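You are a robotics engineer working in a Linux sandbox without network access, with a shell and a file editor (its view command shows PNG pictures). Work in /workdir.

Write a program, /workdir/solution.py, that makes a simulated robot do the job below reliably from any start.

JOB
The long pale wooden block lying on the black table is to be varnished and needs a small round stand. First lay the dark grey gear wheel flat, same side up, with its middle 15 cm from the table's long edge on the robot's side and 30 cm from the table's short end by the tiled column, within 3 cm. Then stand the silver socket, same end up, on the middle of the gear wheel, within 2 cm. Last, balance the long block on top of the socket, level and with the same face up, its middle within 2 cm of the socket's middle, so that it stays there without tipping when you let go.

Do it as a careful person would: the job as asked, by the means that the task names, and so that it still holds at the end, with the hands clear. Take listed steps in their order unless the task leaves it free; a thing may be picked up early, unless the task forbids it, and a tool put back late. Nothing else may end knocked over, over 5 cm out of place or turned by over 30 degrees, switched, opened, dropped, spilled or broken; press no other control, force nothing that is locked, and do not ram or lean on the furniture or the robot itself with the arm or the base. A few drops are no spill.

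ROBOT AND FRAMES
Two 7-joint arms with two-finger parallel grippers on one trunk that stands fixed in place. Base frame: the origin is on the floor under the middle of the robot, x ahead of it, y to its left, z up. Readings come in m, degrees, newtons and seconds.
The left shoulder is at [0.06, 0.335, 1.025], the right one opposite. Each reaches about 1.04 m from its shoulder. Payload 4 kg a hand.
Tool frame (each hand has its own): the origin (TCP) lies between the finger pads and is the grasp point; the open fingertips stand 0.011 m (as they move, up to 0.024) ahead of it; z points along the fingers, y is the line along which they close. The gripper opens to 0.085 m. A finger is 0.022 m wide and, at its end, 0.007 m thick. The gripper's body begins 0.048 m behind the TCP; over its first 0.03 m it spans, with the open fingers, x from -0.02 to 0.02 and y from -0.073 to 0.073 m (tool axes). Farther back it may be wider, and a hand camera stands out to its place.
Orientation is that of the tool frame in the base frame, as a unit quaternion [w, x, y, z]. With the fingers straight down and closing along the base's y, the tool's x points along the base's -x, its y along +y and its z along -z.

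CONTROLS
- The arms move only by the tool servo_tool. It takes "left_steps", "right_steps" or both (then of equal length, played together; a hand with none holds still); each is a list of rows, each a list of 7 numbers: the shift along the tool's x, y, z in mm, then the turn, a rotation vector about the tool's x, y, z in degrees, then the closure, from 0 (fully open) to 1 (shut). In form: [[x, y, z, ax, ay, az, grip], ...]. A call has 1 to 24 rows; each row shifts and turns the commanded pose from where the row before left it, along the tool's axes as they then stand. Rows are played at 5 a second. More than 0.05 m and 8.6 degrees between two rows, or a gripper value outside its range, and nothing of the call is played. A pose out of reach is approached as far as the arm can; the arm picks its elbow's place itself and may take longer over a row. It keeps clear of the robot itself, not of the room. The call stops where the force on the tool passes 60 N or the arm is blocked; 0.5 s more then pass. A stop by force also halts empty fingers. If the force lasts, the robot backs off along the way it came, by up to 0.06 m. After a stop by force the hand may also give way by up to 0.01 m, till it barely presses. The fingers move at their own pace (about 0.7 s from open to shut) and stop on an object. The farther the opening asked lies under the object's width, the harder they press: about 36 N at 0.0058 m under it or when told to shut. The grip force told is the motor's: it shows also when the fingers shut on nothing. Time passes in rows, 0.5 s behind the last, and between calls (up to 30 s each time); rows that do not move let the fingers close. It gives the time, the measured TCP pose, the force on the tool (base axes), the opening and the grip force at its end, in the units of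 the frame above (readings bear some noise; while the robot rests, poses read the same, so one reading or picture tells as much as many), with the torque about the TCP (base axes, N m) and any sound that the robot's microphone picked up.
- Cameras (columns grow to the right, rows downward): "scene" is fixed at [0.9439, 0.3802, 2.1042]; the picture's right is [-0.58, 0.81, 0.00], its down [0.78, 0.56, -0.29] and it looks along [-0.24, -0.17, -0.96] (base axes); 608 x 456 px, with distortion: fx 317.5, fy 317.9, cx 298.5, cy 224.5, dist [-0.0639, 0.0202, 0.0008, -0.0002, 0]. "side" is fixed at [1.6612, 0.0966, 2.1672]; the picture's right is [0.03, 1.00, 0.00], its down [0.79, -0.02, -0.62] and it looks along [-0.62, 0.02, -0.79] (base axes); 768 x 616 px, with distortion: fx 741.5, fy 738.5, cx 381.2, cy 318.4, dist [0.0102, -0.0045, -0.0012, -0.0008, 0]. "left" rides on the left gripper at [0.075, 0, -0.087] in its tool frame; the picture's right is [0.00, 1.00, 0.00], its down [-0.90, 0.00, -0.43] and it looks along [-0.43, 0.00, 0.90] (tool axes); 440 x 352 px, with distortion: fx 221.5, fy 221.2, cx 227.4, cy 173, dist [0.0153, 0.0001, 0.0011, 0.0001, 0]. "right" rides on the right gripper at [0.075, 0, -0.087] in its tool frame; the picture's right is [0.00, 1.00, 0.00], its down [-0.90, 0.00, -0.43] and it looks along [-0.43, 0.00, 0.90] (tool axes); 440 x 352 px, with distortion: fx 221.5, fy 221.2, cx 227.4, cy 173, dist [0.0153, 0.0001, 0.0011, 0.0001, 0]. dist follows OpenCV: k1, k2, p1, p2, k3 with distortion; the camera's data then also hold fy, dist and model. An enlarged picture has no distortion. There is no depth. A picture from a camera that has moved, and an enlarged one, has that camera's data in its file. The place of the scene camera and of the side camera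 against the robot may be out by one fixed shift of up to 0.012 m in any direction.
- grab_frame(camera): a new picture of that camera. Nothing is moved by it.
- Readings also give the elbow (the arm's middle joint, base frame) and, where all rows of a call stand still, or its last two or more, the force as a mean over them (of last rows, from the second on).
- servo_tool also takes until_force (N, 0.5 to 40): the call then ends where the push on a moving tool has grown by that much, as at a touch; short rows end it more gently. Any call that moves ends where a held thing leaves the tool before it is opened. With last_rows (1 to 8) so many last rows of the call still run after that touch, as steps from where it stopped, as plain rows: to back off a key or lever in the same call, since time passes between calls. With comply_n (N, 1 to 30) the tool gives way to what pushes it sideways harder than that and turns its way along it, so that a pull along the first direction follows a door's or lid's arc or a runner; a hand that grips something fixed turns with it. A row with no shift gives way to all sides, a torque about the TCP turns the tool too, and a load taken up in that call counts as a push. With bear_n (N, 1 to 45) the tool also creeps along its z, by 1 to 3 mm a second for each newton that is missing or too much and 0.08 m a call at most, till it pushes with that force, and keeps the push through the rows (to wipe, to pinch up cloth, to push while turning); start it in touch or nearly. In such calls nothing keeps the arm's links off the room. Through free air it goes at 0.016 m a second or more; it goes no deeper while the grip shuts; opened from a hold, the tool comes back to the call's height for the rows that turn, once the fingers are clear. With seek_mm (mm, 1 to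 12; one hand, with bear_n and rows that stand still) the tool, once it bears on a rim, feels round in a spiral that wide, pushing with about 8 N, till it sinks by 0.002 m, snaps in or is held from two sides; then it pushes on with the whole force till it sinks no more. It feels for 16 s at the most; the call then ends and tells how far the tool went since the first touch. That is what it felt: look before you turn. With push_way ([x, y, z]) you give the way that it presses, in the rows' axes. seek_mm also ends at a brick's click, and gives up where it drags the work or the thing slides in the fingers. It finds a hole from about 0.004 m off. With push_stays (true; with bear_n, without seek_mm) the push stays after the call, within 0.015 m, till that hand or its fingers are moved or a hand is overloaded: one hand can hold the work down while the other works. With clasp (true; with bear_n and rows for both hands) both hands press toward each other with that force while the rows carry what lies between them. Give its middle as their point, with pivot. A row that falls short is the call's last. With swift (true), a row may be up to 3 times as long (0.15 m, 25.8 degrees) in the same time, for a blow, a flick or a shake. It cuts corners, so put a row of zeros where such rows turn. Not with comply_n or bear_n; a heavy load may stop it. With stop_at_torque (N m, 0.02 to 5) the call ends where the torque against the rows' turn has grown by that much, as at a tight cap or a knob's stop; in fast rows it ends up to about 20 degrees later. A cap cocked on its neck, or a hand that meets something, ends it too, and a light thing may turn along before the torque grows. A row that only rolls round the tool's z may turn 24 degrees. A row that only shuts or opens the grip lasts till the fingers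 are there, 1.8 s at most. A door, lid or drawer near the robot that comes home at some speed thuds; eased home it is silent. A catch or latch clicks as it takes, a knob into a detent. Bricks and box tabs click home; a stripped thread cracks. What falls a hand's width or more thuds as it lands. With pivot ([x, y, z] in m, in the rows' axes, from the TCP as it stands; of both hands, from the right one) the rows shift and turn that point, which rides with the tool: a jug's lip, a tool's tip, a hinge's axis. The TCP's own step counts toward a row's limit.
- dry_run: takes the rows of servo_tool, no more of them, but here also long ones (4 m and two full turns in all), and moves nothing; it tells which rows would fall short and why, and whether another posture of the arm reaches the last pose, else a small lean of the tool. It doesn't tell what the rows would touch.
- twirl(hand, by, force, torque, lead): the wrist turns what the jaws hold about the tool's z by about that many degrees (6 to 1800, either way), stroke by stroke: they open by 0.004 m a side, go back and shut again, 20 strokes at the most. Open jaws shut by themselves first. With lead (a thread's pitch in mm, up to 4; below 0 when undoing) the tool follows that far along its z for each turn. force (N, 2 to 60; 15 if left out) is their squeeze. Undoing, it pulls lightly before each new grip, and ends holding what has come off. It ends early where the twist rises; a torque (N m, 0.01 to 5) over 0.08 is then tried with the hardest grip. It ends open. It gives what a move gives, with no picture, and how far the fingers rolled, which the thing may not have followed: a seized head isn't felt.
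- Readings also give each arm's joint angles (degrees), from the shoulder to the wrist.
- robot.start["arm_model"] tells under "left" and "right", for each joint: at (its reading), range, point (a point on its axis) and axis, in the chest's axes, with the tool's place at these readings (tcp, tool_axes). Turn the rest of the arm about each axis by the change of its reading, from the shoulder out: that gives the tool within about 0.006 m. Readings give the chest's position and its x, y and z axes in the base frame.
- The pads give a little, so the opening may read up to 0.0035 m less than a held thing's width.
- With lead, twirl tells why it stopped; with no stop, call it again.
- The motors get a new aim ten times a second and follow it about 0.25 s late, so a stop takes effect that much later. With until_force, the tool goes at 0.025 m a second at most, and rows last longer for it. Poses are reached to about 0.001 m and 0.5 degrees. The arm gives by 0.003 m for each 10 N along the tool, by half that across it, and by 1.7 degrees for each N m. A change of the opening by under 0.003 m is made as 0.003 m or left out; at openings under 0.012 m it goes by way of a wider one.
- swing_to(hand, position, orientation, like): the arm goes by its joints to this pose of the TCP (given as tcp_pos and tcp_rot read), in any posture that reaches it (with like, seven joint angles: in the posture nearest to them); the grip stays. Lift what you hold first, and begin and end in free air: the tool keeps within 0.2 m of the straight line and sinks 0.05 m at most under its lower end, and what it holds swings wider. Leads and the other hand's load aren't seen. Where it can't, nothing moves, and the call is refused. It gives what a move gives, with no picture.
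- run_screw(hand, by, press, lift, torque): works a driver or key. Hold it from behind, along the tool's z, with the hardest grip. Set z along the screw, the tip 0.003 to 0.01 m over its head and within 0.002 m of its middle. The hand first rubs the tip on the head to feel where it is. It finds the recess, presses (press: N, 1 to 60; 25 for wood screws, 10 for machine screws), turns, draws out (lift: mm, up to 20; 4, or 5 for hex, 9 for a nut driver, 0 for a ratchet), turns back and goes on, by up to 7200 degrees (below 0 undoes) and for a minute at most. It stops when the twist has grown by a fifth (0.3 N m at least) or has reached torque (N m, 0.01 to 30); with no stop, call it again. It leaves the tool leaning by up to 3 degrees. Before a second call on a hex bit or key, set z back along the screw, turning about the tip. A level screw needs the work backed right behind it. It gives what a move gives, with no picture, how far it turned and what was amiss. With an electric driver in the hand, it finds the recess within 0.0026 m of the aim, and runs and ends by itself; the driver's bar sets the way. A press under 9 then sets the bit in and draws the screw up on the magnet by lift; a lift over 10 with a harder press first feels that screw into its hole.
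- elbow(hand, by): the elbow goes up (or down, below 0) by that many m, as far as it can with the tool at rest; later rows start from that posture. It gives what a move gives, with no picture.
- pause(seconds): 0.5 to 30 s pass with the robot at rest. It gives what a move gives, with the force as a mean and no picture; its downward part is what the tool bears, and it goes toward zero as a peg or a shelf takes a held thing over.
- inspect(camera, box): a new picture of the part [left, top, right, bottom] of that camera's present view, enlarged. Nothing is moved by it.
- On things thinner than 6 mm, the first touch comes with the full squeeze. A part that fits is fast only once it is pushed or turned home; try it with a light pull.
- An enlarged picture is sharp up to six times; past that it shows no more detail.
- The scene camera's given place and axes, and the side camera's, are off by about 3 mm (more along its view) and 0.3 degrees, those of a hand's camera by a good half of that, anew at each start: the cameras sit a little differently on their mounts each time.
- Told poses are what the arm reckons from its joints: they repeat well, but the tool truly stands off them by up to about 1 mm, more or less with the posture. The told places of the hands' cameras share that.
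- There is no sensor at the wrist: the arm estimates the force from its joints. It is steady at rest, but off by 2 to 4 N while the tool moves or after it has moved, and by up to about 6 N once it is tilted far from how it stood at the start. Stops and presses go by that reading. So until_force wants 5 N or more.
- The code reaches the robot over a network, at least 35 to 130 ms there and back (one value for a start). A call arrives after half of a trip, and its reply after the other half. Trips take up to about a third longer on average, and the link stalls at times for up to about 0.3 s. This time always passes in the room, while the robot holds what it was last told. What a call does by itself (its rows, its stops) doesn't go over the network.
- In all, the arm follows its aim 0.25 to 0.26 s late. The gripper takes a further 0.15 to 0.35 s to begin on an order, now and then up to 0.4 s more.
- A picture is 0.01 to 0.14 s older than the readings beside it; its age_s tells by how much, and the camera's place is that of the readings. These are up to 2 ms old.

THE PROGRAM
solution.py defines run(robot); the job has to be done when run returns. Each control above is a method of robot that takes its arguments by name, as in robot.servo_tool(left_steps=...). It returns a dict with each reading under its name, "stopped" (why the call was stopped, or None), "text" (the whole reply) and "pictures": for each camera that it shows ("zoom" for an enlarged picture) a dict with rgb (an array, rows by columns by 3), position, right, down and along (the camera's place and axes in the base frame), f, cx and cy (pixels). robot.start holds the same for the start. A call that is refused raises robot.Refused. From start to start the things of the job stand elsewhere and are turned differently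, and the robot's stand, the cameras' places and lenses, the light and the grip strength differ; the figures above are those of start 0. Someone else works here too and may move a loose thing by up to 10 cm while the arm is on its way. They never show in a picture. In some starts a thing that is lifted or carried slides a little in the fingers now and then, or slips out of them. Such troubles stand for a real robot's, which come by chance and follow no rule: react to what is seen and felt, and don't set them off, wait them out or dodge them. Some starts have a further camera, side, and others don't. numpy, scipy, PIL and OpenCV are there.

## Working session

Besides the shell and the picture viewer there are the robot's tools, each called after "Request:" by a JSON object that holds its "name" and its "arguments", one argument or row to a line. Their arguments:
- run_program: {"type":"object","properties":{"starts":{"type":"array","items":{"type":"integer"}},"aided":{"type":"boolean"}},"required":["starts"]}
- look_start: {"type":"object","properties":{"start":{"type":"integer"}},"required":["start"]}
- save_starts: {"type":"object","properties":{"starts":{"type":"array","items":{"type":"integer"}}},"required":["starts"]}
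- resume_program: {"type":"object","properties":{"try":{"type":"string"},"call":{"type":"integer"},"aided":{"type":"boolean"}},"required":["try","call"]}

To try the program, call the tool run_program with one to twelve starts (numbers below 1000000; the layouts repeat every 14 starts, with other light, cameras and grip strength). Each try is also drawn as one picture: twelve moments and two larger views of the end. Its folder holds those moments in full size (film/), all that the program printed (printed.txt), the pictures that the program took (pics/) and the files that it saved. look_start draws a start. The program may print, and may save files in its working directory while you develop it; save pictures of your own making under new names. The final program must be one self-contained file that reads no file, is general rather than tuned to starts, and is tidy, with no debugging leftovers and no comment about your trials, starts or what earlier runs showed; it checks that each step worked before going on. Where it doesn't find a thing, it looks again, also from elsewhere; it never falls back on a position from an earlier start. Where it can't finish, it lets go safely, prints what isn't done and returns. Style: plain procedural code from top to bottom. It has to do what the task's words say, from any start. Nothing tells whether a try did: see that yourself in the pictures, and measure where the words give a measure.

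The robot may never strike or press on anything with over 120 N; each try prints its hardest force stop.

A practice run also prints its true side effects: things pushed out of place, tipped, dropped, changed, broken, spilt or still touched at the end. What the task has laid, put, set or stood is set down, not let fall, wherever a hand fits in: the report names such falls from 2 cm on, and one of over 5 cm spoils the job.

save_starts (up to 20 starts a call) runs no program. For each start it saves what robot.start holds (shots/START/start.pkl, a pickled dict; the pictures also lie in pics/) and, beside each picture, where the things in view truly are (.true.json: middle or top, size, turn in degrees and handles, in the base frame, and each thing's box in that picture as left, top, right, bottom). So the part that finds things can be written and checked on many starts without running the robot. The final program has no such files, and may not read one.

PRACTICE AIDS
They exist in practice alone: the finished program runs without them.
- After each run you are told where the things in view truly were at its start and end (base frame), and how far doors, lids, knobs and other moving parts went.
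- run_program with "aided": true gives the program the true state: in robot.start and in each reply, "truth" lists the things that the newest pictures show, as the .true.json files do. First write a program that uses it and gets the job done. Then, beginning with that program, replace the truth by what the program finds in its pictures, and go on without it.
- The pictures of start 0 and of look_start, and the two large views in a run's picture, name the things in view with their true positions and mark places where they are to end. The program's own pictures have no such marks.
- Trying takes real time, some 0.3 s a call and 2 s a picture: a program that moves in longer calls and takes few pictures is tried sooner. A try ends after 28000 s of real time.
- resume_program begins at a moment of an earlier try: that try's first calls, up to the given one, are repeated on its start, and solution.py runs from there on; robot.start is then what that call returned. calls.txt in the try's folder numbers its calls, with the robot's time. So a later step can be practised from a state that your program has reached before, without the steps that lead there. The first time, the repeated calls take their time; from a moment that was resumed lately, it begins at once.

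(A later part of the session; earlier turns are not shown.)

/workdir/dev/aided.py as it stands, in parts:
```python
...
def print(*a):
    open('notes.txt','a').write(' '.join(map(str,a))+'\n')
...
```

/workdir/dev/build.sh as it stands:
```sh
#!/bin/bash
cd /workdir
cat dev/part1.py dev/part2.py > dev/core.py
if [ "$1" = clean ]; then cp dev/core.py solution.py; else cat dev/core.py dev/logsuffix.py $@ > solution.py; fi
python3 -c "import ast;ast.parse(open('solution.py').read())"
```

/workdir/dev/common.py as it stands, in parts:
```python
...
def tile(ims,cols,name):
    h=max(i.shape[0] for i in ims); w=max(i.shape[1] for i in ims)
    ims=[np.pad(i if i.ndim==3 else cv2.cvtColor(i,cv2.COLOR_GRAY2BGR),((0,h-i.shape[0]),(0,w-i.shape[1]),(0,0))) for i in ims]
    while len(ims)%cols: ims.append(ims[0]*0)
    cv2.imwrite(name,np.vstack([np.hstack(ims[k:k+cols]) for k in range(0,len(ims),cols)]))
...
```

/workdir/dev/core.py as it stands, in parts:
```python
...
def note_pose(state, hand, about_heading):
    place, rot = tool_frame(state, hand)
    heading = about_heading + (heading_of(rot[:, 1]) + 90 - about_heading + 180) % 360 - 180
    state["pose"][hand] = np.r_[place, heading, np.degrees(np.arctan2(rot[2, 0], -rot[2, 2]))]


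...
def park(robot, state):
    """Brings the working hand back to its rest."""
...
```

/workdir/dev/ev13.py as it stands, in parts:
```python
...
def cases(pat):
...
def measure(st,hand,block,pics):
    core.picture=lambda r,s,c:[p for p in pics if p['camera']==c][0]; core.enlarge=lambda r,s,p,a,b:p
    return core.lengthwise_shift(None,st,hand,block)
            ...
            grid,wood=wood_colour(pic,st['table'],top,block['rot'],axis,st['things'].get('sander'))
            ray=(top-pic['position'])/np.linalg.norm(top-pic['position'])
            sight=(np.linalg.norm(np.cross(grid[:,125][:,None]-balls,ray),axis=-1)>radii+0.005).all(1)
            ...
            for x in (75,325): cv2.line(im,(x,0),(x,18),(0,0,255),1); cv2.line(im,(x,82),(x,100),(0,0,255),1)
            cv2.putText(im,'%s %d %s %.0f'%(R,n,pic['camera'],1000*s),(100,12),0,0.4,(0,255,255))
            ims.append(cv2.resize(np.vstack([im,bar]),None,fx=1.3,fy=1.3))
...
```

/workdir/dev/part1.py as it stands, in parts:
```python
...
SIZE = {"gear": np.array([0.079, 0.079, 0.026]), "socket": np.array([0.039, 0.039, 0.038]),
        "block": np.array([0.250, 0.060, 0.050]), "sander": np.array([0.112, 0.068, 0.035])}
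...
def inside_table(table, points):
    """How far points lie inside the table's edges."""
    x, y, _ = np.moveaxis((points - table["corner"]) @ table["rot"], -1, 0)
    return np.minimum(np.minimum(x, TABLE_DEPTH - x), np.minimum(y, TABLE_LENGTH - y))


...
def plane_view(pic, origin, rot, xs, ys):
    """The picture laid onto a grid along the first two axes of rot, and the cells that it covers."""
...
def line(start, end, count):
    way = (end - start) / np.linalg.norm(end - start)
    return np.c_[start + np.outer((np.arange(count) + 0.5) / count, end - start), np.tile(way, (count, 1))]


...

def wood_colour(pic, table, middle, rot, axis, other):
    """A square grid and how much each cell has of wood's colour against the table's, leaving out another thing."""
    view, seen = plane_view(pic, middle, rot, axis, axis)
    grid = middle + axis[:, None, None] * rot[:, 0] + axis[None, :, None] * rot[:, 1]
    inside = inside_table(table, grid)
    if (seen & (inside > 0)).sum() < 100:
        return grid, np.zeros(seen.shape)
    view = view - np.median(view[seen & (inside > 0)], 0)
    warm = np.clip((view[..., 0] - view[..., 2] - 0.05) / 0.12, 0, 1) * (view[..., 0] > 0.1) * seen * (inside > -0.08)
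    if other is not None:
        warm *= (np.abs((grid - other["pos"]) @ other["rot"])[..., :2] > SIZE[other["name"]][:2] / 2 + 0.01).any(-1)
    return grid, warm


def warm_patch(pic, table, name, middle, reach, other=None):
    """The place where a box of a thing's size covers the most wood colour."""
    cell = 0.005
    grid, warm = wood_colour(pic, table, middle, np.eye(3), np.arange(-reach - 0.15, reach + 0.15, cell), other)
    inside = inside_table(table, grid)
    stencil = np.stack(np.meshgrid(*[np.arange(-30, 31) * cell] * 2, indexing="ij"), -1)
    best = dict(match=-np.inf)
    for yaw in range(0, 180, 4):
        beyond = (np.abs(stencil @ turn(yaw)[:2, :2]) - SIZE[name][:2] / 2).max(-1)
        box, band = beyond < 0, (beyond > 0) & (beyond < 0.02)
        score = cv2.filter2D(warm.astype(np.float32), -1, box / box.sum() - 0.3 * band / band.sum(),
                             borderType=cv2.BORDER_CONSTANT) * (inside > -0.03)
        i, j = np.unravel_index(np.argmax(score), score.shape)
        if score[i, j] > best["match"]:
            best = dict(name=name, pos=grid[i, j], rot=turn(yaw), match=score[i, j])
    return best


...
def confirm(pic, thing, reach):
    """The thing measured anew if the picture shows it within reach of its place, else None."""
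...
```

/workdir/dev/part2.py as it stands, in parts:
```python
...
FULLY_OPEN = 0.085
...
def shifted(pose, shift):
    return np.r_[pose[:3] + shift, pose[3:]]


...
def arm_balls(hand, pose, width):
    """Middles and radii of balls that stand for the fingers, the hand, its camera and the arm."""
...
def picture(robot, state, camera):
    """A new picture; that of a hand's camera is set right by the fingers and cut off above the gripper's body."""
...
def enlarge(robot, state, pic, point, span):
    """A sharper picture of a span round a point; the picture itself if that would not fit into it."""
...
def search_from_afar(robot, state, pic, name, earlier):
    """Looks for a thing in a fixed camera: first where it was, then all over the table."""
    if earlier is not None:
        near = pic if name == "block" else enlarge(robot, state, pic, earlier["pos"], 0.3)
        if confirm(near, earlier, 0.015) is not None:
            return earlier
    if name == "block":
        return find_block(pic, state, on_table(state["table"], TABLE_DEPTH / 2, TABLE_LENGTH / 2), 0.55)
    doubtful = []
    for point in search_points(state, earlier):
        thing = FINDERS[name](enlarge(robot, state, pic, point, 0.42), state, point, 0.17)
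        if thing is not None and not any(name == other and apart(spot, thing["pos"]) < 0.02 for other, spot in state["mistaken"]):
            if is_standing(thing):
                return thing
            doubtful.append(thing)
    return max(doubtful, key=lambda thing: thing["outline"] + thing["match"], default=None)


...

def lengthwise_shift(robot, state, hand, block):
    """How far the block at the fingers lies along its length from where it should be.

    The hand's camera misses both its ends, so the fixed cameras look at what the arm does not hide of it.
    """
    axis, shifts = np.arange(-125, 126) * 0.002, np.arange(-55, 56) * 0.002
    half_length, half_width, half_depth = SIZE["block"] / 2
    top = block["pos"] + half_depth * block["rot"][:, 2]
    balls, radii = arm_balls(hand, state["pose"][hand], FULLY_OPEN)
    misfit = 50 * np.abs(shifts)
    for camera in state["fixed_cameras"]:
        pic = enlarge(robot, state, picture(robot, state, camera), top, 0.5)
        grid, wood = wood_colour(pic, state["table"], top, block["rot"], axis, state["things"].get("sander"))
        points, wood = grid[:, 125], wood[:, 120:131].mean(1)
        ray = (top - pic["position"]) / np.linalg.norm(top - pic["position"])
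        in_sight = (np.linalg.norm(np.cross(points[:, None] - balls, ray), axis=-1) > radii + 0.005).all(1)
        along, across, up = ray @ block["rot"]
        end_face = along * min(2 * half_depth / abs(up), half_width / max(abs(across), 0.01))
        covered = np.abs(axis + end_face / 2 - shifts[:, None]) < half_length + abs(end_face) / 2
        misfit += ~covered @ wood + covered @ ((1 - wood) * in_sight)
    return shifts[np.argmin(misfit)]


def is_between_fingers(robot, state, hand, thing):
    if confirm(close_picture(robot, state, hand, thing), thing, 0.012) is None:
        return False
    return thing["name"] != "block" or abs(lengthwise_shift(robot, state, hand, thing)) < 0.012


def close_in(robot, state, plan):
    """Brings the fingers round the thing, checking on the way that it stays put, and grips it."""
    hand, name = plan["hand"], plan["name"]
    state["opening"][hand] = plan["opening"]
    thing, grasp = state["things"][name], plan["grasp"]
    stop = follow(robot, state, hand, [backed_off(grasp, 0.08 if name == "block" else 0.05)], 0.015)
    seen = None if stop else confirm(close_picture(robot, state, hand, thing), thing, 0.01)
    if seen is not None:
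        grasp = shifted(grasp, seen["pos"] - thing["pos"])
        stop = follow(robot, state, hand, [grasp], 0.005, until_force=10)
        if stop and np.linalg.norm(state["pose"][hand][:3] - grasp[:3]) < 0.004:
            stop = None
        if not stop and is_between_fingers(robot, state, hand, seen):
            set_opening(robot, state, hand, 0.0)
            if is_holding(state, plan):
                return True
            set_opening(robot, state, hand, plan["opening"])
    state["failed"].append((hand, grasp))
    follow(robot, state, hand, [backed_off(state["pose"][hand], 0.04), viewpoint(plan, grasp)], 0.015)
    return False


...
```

View /workdir/dev/out/a.png

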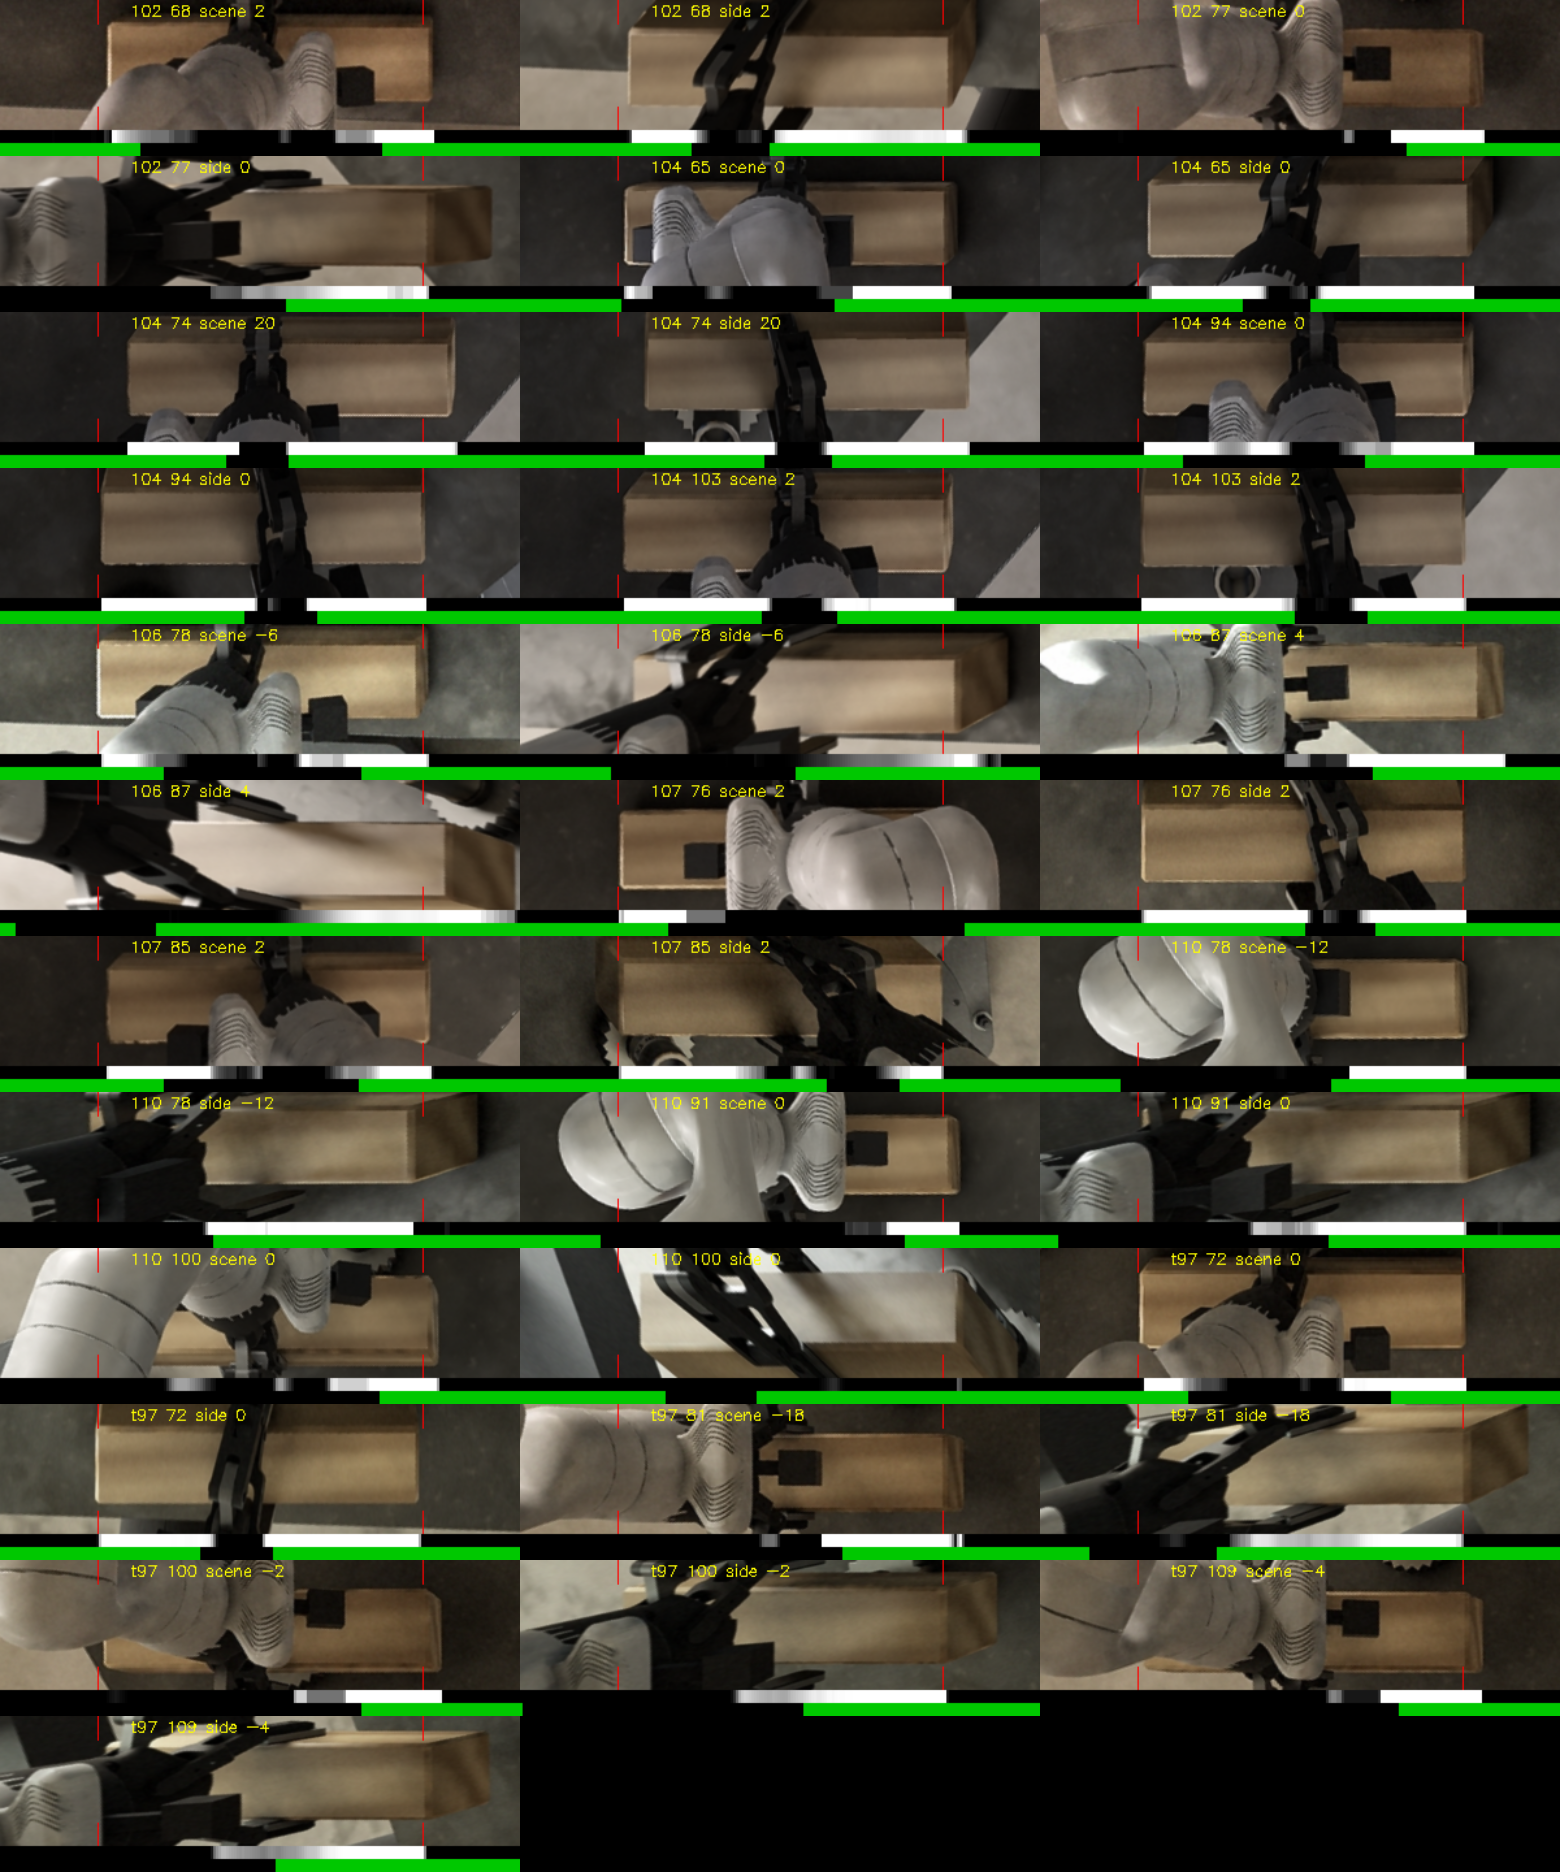

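```bash
cd /workdir && awk '$1>=97 && $1<=98' runs/011_start104/notes.txt | cut -c1-200 | tail -12; awk '$1>=91 && $1<=112' runs/011_start110/notes.txt | grep -E "find_block|confirm|lengthw" | cut -c1-230; cat > dev/ev14.py <<'EOF'
from ev13 import *
import matplotlib; matplotlib.use('Agg')
EOF
python3 -c "import matplotlib" 2>&1; cat > dev/ev14.py <<'EOF'
from ev13 import *
ims=[]
for R,n,st,hand,block,pics in cases(sys.argv[1]):
    top=block['pos']+0.025*block['rot'][:,2]; balls,radii=arm_balls(hand,st['pose'][hand],FULLY_OPEN)
    axis=np.arange(-125,126)*0.002
    for pic in pics:
        view,seen=plane_view(pic,top,block['rot'],axis,axis)
        grid=top+axis[:,None,None]*block['rot'][:,0]+axis[None,:,None]*block['rot'][:,1]
        view=view-np.median(view[seen&(inside_table(st['table'],grid)>0)],0); p=view[:,120:131].mean(1)
        ray=(top-pic['position'])/np.linalg.norm(top-pic['position'])
        sight=(np.linalg.norm(np.cross(grid[:,125][:,None]-balls,ray),axis=-1)>radii+0.005).all(1)
        along,across,up=ray@block['rot']; face=along*min(0.05/abs(up),0.03/max(abs(across),0.01))
        im=np.full((110,502,3),30,np.uint8); im[:,np.repeat(~sight,2)]=70
        cv2.line(im,(0,85),(502,85),(120,120,120))
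        for x in (-0.125,0.125,-np.sign(face)*0.125-face): cv2.line(im,(int(250+x*1000),0),(int(250+x*1000),110),(0,160,0))
        for v,c in ((p[:,0]-p[:,2],(0,0,255)),(p.mean(1)/4,(255,255,255))):
            cv2.polylines(im,[np.c_[np.arange(251)*2,85-v*180].astype(np.int32)],False,c)
        cv2.putText(im,'%s %d %s'%(R,n,pic['camera']),(5,12),0,0.4,(0,255,255)); ims.append(im)
tile(ims,3,'/workdir/dev/out/a.png')
EOF
cd dev && python3 ev14.py '011_*'
```

```text
  97.5         fit block([0.6609 0.0335 0.899] hd 141.9 up [0.1 -0.09 0.99] outline=0.67 details=0.00)
  97.5         fit block([0.6629 0.0359 0.8876] hd 139.7 up [-0. 0. 1.] outline=0.85 details=0.00)
  97.5         fit block([0.6629 0.0359 0.8876] hd 139.7 up [-0. 0. 1.] outline=0.85 details=0.00)
  97.5         fit block([0.6629 0.0359 0.8876] hd 139.7 up [-0. 0. 1.] outline=0.85 details=0.00)
  97.5         (call 75 grab_frame {'camera': 'scene'})
  97.5         (call 76 inspect {'camera': 'scene', 'box': [229, 89, 424, 235]})
  97.5         (call 77 grab_frame {'camera': 'side'})
  97.5         (call 78 inspect {'camera': 'side', 'box': [254, 120, 510, 325]})
  97.5       - lengthwise_shift(left, block([0.6629 0.0359 0.8876] hd 139.7 up [-0. 0. 1.] outline=0.85 details=0.00)) = 0.0200  [0.1s]
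  97.5     < measure_hold() = False plan(left block goal=True open=0.085 grasp=[0.646 0.2132 0.8368 -91.8 10.] place=[0.6364 -0.073 0.9008 -40. 10.] cost=5.0 off=[-0.0248 -0. 0.0293]) [0.2s]
  97.5   < line_up() = False  [0.6s]
  97.5   > set_down(plan(left block goal=True open=0.085 grasp=[0.646 0.2132 0.8368 -91.8 10.] place=[0.6776 0.0709 0.8582 -50. 10.] cost=5.0 off=[-0.0248 -0. 0.0293]))
  93.5     - find_block([0.7037 0.2046 0.825], 0.1400) = block([0.7005 0.207 0.825] hd 88.2 up [0. 0. 1.] match=0.92 outline=0.97 details=0.95)  [0.2s]
  95.9     - confirm(block([0.7005 0.207 0.825] hd 88.2 up [0. 0. 1.] match=0.92 outline=0.97 details=0.95 measured=1.00), 0.0100) = block([0.7011 0.2119 0.825] hd 88.2 up [0. 0. 1.] match=0.92 outline=0.96 details=0.97 measured=1
  99.7     - confirm(block([0.7011 0.2119 0.825] hd 88.2 up [0. 0. 1.] match=0.92 outline=0.96 details=0.97 measured=1.00), 0.0120) = block([0.7014 0.2119 0.825] hd 87.1 up [0. 0. 1.] match=0.92 outline=0.83 details=0.00 measured=
  99.7     - lengthwise_shift(left, block([0.7011 0.2119 0.825] hd 88.2 up [0. 0. 1.] match=0.92 outline=0.96 details=0.97 measured=1.00)) = -0.0120  [0.1s]
 103.2     - find_block([0.7005 0.207 0.825], 0.1400) = block([0.7006 0.2071 0.825] hd 88.2 up [0. 0. 1.] match=0.92 outline=0.97 details=0.96)  [0.2s]
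 111.2     - find_block([0.7006 0.2071 0.825], 0.1400) = block([0.7005 0.2076 0.825] hd 88.0 up [0. 0. 1.] match=0.92 outline=0.97 details=0.94)  [0.2s]
Traceback (most recent call last):
  File "<string>", line 1, in <module>
    import matplotlib
ModuleNotFoundError: No module named 'matplotlib'
```

View /workdir/dev/out/a.png

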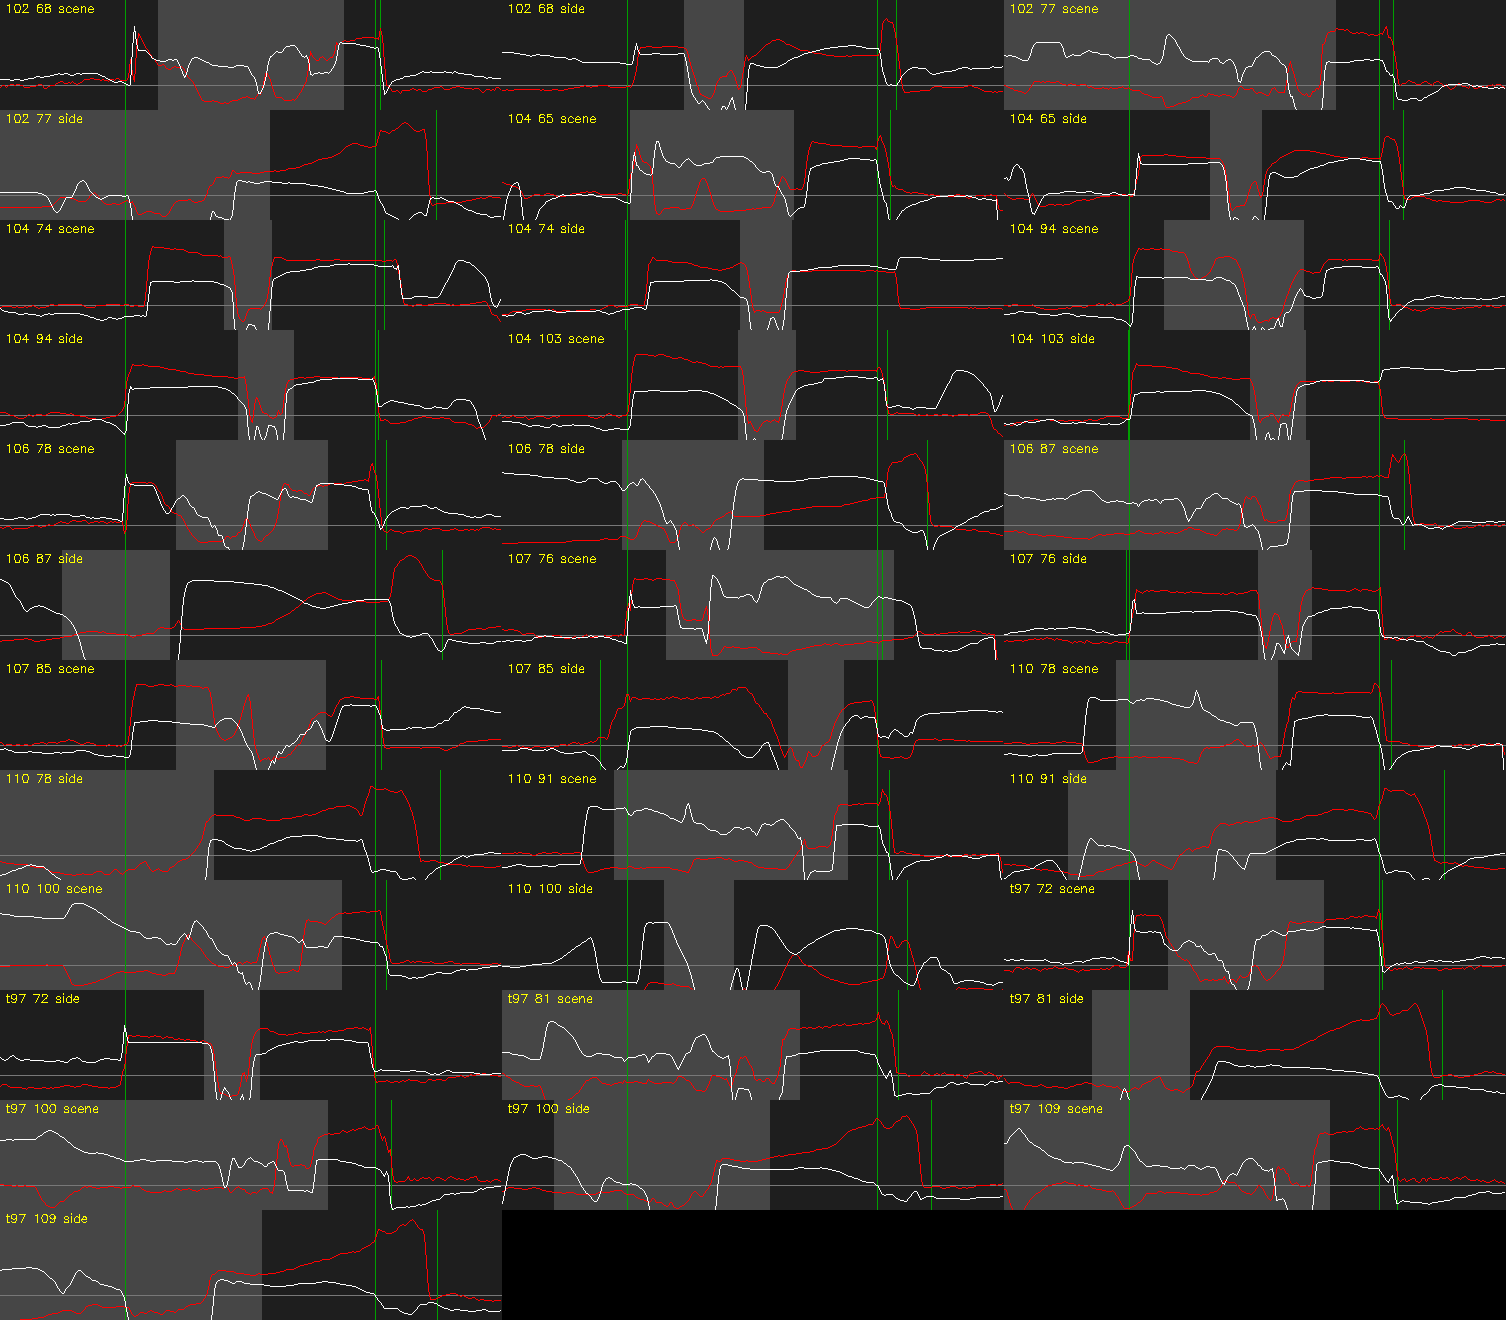

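```bash
cd /workdir && cat > dev/ed.py <<'EOF'
def sub(s,a,b,n=1):
    assert s.count(a)==n,(a,s.count(a))
    return s.replace(a,b)
class edit:
    def __init__(self,f): self.f='/workdir/dev/'+f; self.s=open(self.f).read()
    def __call__(self,a,b,n=1): self.s=sub(self.s,a,b,n); return self
    def between(self,a,b,new):
        i=self.s.index(a); j=self.s.index(b,i); self.s=self.s[:i]+new+self.s[j:]; return self
    def save(self): open(self.f,'w').write(self.s)
EOF
cd dev && python3 - <<'EOF'
from ed import *
e=edit('part1.py')
e.between('def wood_colour','    stencil =','''def wood_colour(pic, table, middle, rot, axis, other):
    """A square grid, with how wooden and how much brighter than the table each cell is, leaving out another thing."""
    view, seen = plane_view(pic, middle, rot, axis, axis)
    grid = middle + axis[:, None, None] * rot[:, 0] + axis[None, :, None] * rot[:, 1]
    inside = inside_table(table, grid)
    if (seen & (inside > 0)).sum() < 100:
        return grid, np.zeros(seen.shape), np.zeros(seen.shape)
    view = view - np.median(view[seen & (inside > 0)], 0)
    wood = np.clip((view[..., 0] - view[..., 2] - 0.05) / 0.12, 0, 1) * seen * (inside > -0.12)
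    if other is not None:
        wood *= (np.abs((grid - other["pos"]) @ other["rot"])[..., :2] > SIZE[other["name"]][:2] / 2 + 0.01).any(-1)
    return grid, wood, view[..., 0]


def warm_patch(pic, table, name, middle, reach, other=None):
    """The place where a box of a thing's size covers the most wood colour."""
    cell = 0.005
    grid, wood, brighter = wood_colour(pic, table, middle, np.eye(3), np.arange(-reach - 0.15, reach + 0.15, cell), other)
    warm, inside = wood * (brighter > 0.1), inside_table(table, grid)
''').save()
e=edit('part2.py')
e.between('def lengthwise_shift','def is_between_fingers','''def lengthwise_shift(robot, state, hand, block):
    """How far the block at the fingers lies along its length from where it should be.

    The hand's camera misses both its ends, so the scene camera looks at what the arm does not hide of it.
    """
    axis, shifts = np.arange(-125, 126) * 0.002, np.arange(-55, 56) * 0.002
    length, width, depth = SIZE["block"]
    top = block["pos"] + depth / 2 * block["rot"][:, 2]
    pic = enlarge(robot, state, picture(robot, state, "scene"), top, 0.5)
    grid, wood, brighter = wood_colour(pic, state["table"], top, block["rot"], axis, state["things"].get("sander"))
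    wood, dark = wood[:, 120:131].mean(1), (brighter[:, 120:131] < 0.5).mean(1)
    balls, radii = arm_balls(hand, state["pose"][hand], FULLY_OPEN)
    ray = (top - pic["position"]) / np.linalg.norm(top - pic["position"])
    in_sight = (np.linalg.norm(np.cross(grid[:, 125, None] - balls, ray), axis=-1) > radii + 0.005).all(1)
    along, across, up = ray @ block["rot"]
    end_face = along * min((depth - 0.006) / abs(up), width / 2 / max(abs(across), 0.01))
    covered = np.abs(axis + end_face / 2 - shifts[:, None]) < (length + abs(end_face)) / 2
    misfit = (~covered * wood + covered * (1 - wood) * dark) @ in_sight
    return shifts[np.argmin(misfit + 100 * np.abs(shifts))]


''')
e('''        grasp = shifted(grasp, seen["pos"] - thing["pos"])
''','''        if name != "block":
            thing, grasp = seen, shifted(grasp, seen["pos"] - thing["pos"])
''')
e('is_between_fingers(robot, state, hand, seen)','is_between_fingers(robot, state, hand, thing)')
e('''        near = pic if name == "block" else enlarge(robot, state, pic, earlier["pos"], 0.3)
        if confirm(near, earlier, 0.015) is not None:
            return earlier
''','''        seen = confirm(pic if name == "block" else enlarge(robot, state, pic, earlier["pos"], 0.3), earlier, 0.015)
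        if seen is not None and (name != "block" or seen["details"] > 0.5):
            return earlier
''')
e.save()
EOF
./build.sh; cat > ev15.py <<'EOF'
from ev13 import *
for R,n,st,hand,block,pics in cases(sys.argv[1]):
    print(R,n,[int(round(1000*(measure(st,hand,dict(block,pos=block['pos']+d*block['rot'][:,0]),pics)+d))) for d in (0,-0.08,-0.05,-0.02,0.02,0.05,0.08)])
EOF
python3 ev15.py '011_*'
```

```text
102 68 [4, 2, 4, 4, 4, 4, 8]
102 77 [4, 0, 2, 2, 6, 8, 8]
104 65 [2, -4, -2, 2, 2, 2, 2]
104 74 [18, 14, 16, 16, 20, 20, 20]
104 94 [0, -2, -2, 0, 2, 2, 2]
104 103 [0, -2, -2, 0, 2, 2, 2]
106 78 [-2, -8, -6, -6, -2, -2, -2]
106 87 [10, 6, 8, 8, 10, 12, 12]
107 76 [0, -2, -2, -2, 0, 0, 0]
107 85 [0, -2, 0, 0, 4, 4, 4]
110 78 [-4, -8, -6, -6, -4, -4, -2]
110 91 [2, 0, 0, 2, 6, 6, 8]
110 100 [2, -4, 0, 0, 2, 4, 4]
t97 72 [0, -2, 0, 0, 2, 2, 4]
t97 81 [0, -4, -2, -2, 0, 2, 2]
t97 100 [2, -2, 0, 0, 2, 4, 4]
t97 109 [0, -4, -2, -2, 2, 4, 4]
```

```bash
cd /workdir && cat > dev/exp2.py <<'EOF'

def _run(robot):
    r=robot.pause(seconds=0.5)
    st=dict(reading=r,pose={},opening={'right':0.085,'left':0.085},working='right',table=dict(corner=np.array([0.485,-0.38,0.8]),rot=np.eye(3)))
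    note_pose(st,'right',0)
    park(robot,st)
EOF
cat dev/core.py dev/logsuffix.py dev/exp2.py > solution.py
```

```text
(no output)
```

Request:
{"name": "resume_program", "arguments": {
  "try": "009_start90",
  "call": 53
}}

```text
start 90: the program ran to its end; ended at 98 s after 6 calls; force stops 0; side effects: none; picture: runs/012_start90/film.png
truly, at the start (base frame, m): gear wheel middle [0.751, 0.001, 0.811], turned 22.0 degrees; far black table top top [0.747, 0.215, 0.8], turned 0.0 degrees; socket middle [0.962, -0.112, 0.819], turned 34.0 degrees; wooden block middle [0.646, 0.212, 0.825], turned 88.0 degrees
truly, at the end (base frame, m): gear wheel middle [0.64, -0.077, 0.811], turned 22.0 degrees; far black table top top [0.747, 0.215, 0.8], turned 0.0 degrees; socket middle [0.68, -0.161, 0.819], turned 94.0 degrees; wooden block middle [0.646, 0.212, 0.825], turned 88.0 degrees
```

```bash
cd /workdir; ls runs; cat runs/012_start90/notes.txt; cat dev/build.sh; wc -l dev/part1.py dev/part2.py
```

```text
002_start1
003_start4
004_start0
004_start1
004_start10
004_start11
004_start12
004_start2
004_start3
004_start5
004_start6
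004_start7
004_start8
004_start9
008_start84
009_start85
009_start86
009_start87
009_start88
009_start89
009_start90
009_start91
009_start92
009_start93
009_start94
009_start95
009_start96
010_start90
011_start102
011_start104
011_start106
011_start107
011_start110
011_start97
012_start90
  81.0 - follow(right, [[0.3977 -0.2966 1.0605 0.2291 0.1144]]) = None at [0.3977 -0.2966 1.0605 0.2291 0.1144] w=0.0852 F=[1.3, -0.7, 1.1] J=[74, 29, 103, 101, 152, -87, -148] psi=-45 lb=76 [0.0s]
  81.8 - follow(right, [[0.3982 -0.3 1.06 0. 0.]], 0.0400) = None at [0.3991 -0.2999 1.0594 -0.3441 -0.1156] w=0.0852 F=[1.5, -0.8, 0.7] J=[73, 29, 102, 101, 152, -87, -147] psi=-45 lb=76 [0.0s]
  83.6 - follow(right, [[0.42 -0.13 1.1 0. 0.]], 0.0400) = None at [0.4192 -0.1296 1.0994 0.2299 -0.2299] w=0.0852 F=[0.5, -1.0, -0.8] J=[80, 41, 102, 82, 139, -104, -166] psi=-65 lb=86 [0.0s]
  98.4 - follow(right, [[0.3982 -0.3 1.06 0. 0.]], 0.0400) = None at [0.3977 -0.3005 1.0604 -0.1144 0.2291] w=0.0852 F=[0.0, 0.4, 0.2] J=[13, 4, 9, 100, -1, 76, -4] psi=-1 lb=76 [0.0s]
  98.4 - untwist(right) = None  [0.0s]
#!/bin/bash
cd /workdir
cat dev/part1.py dev/part2.py > dev/core.py
if [ "$1" = clean ]; then cp dev/core.py solution.py; else cat dev/core.py dev/logsuffix.py $@ > solution.py; fi
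python3 -c "import ast;ast.parse(open('solution.py').read())"
  449 dev/part1.py
  829 dev/part2.py
 1278 total
```

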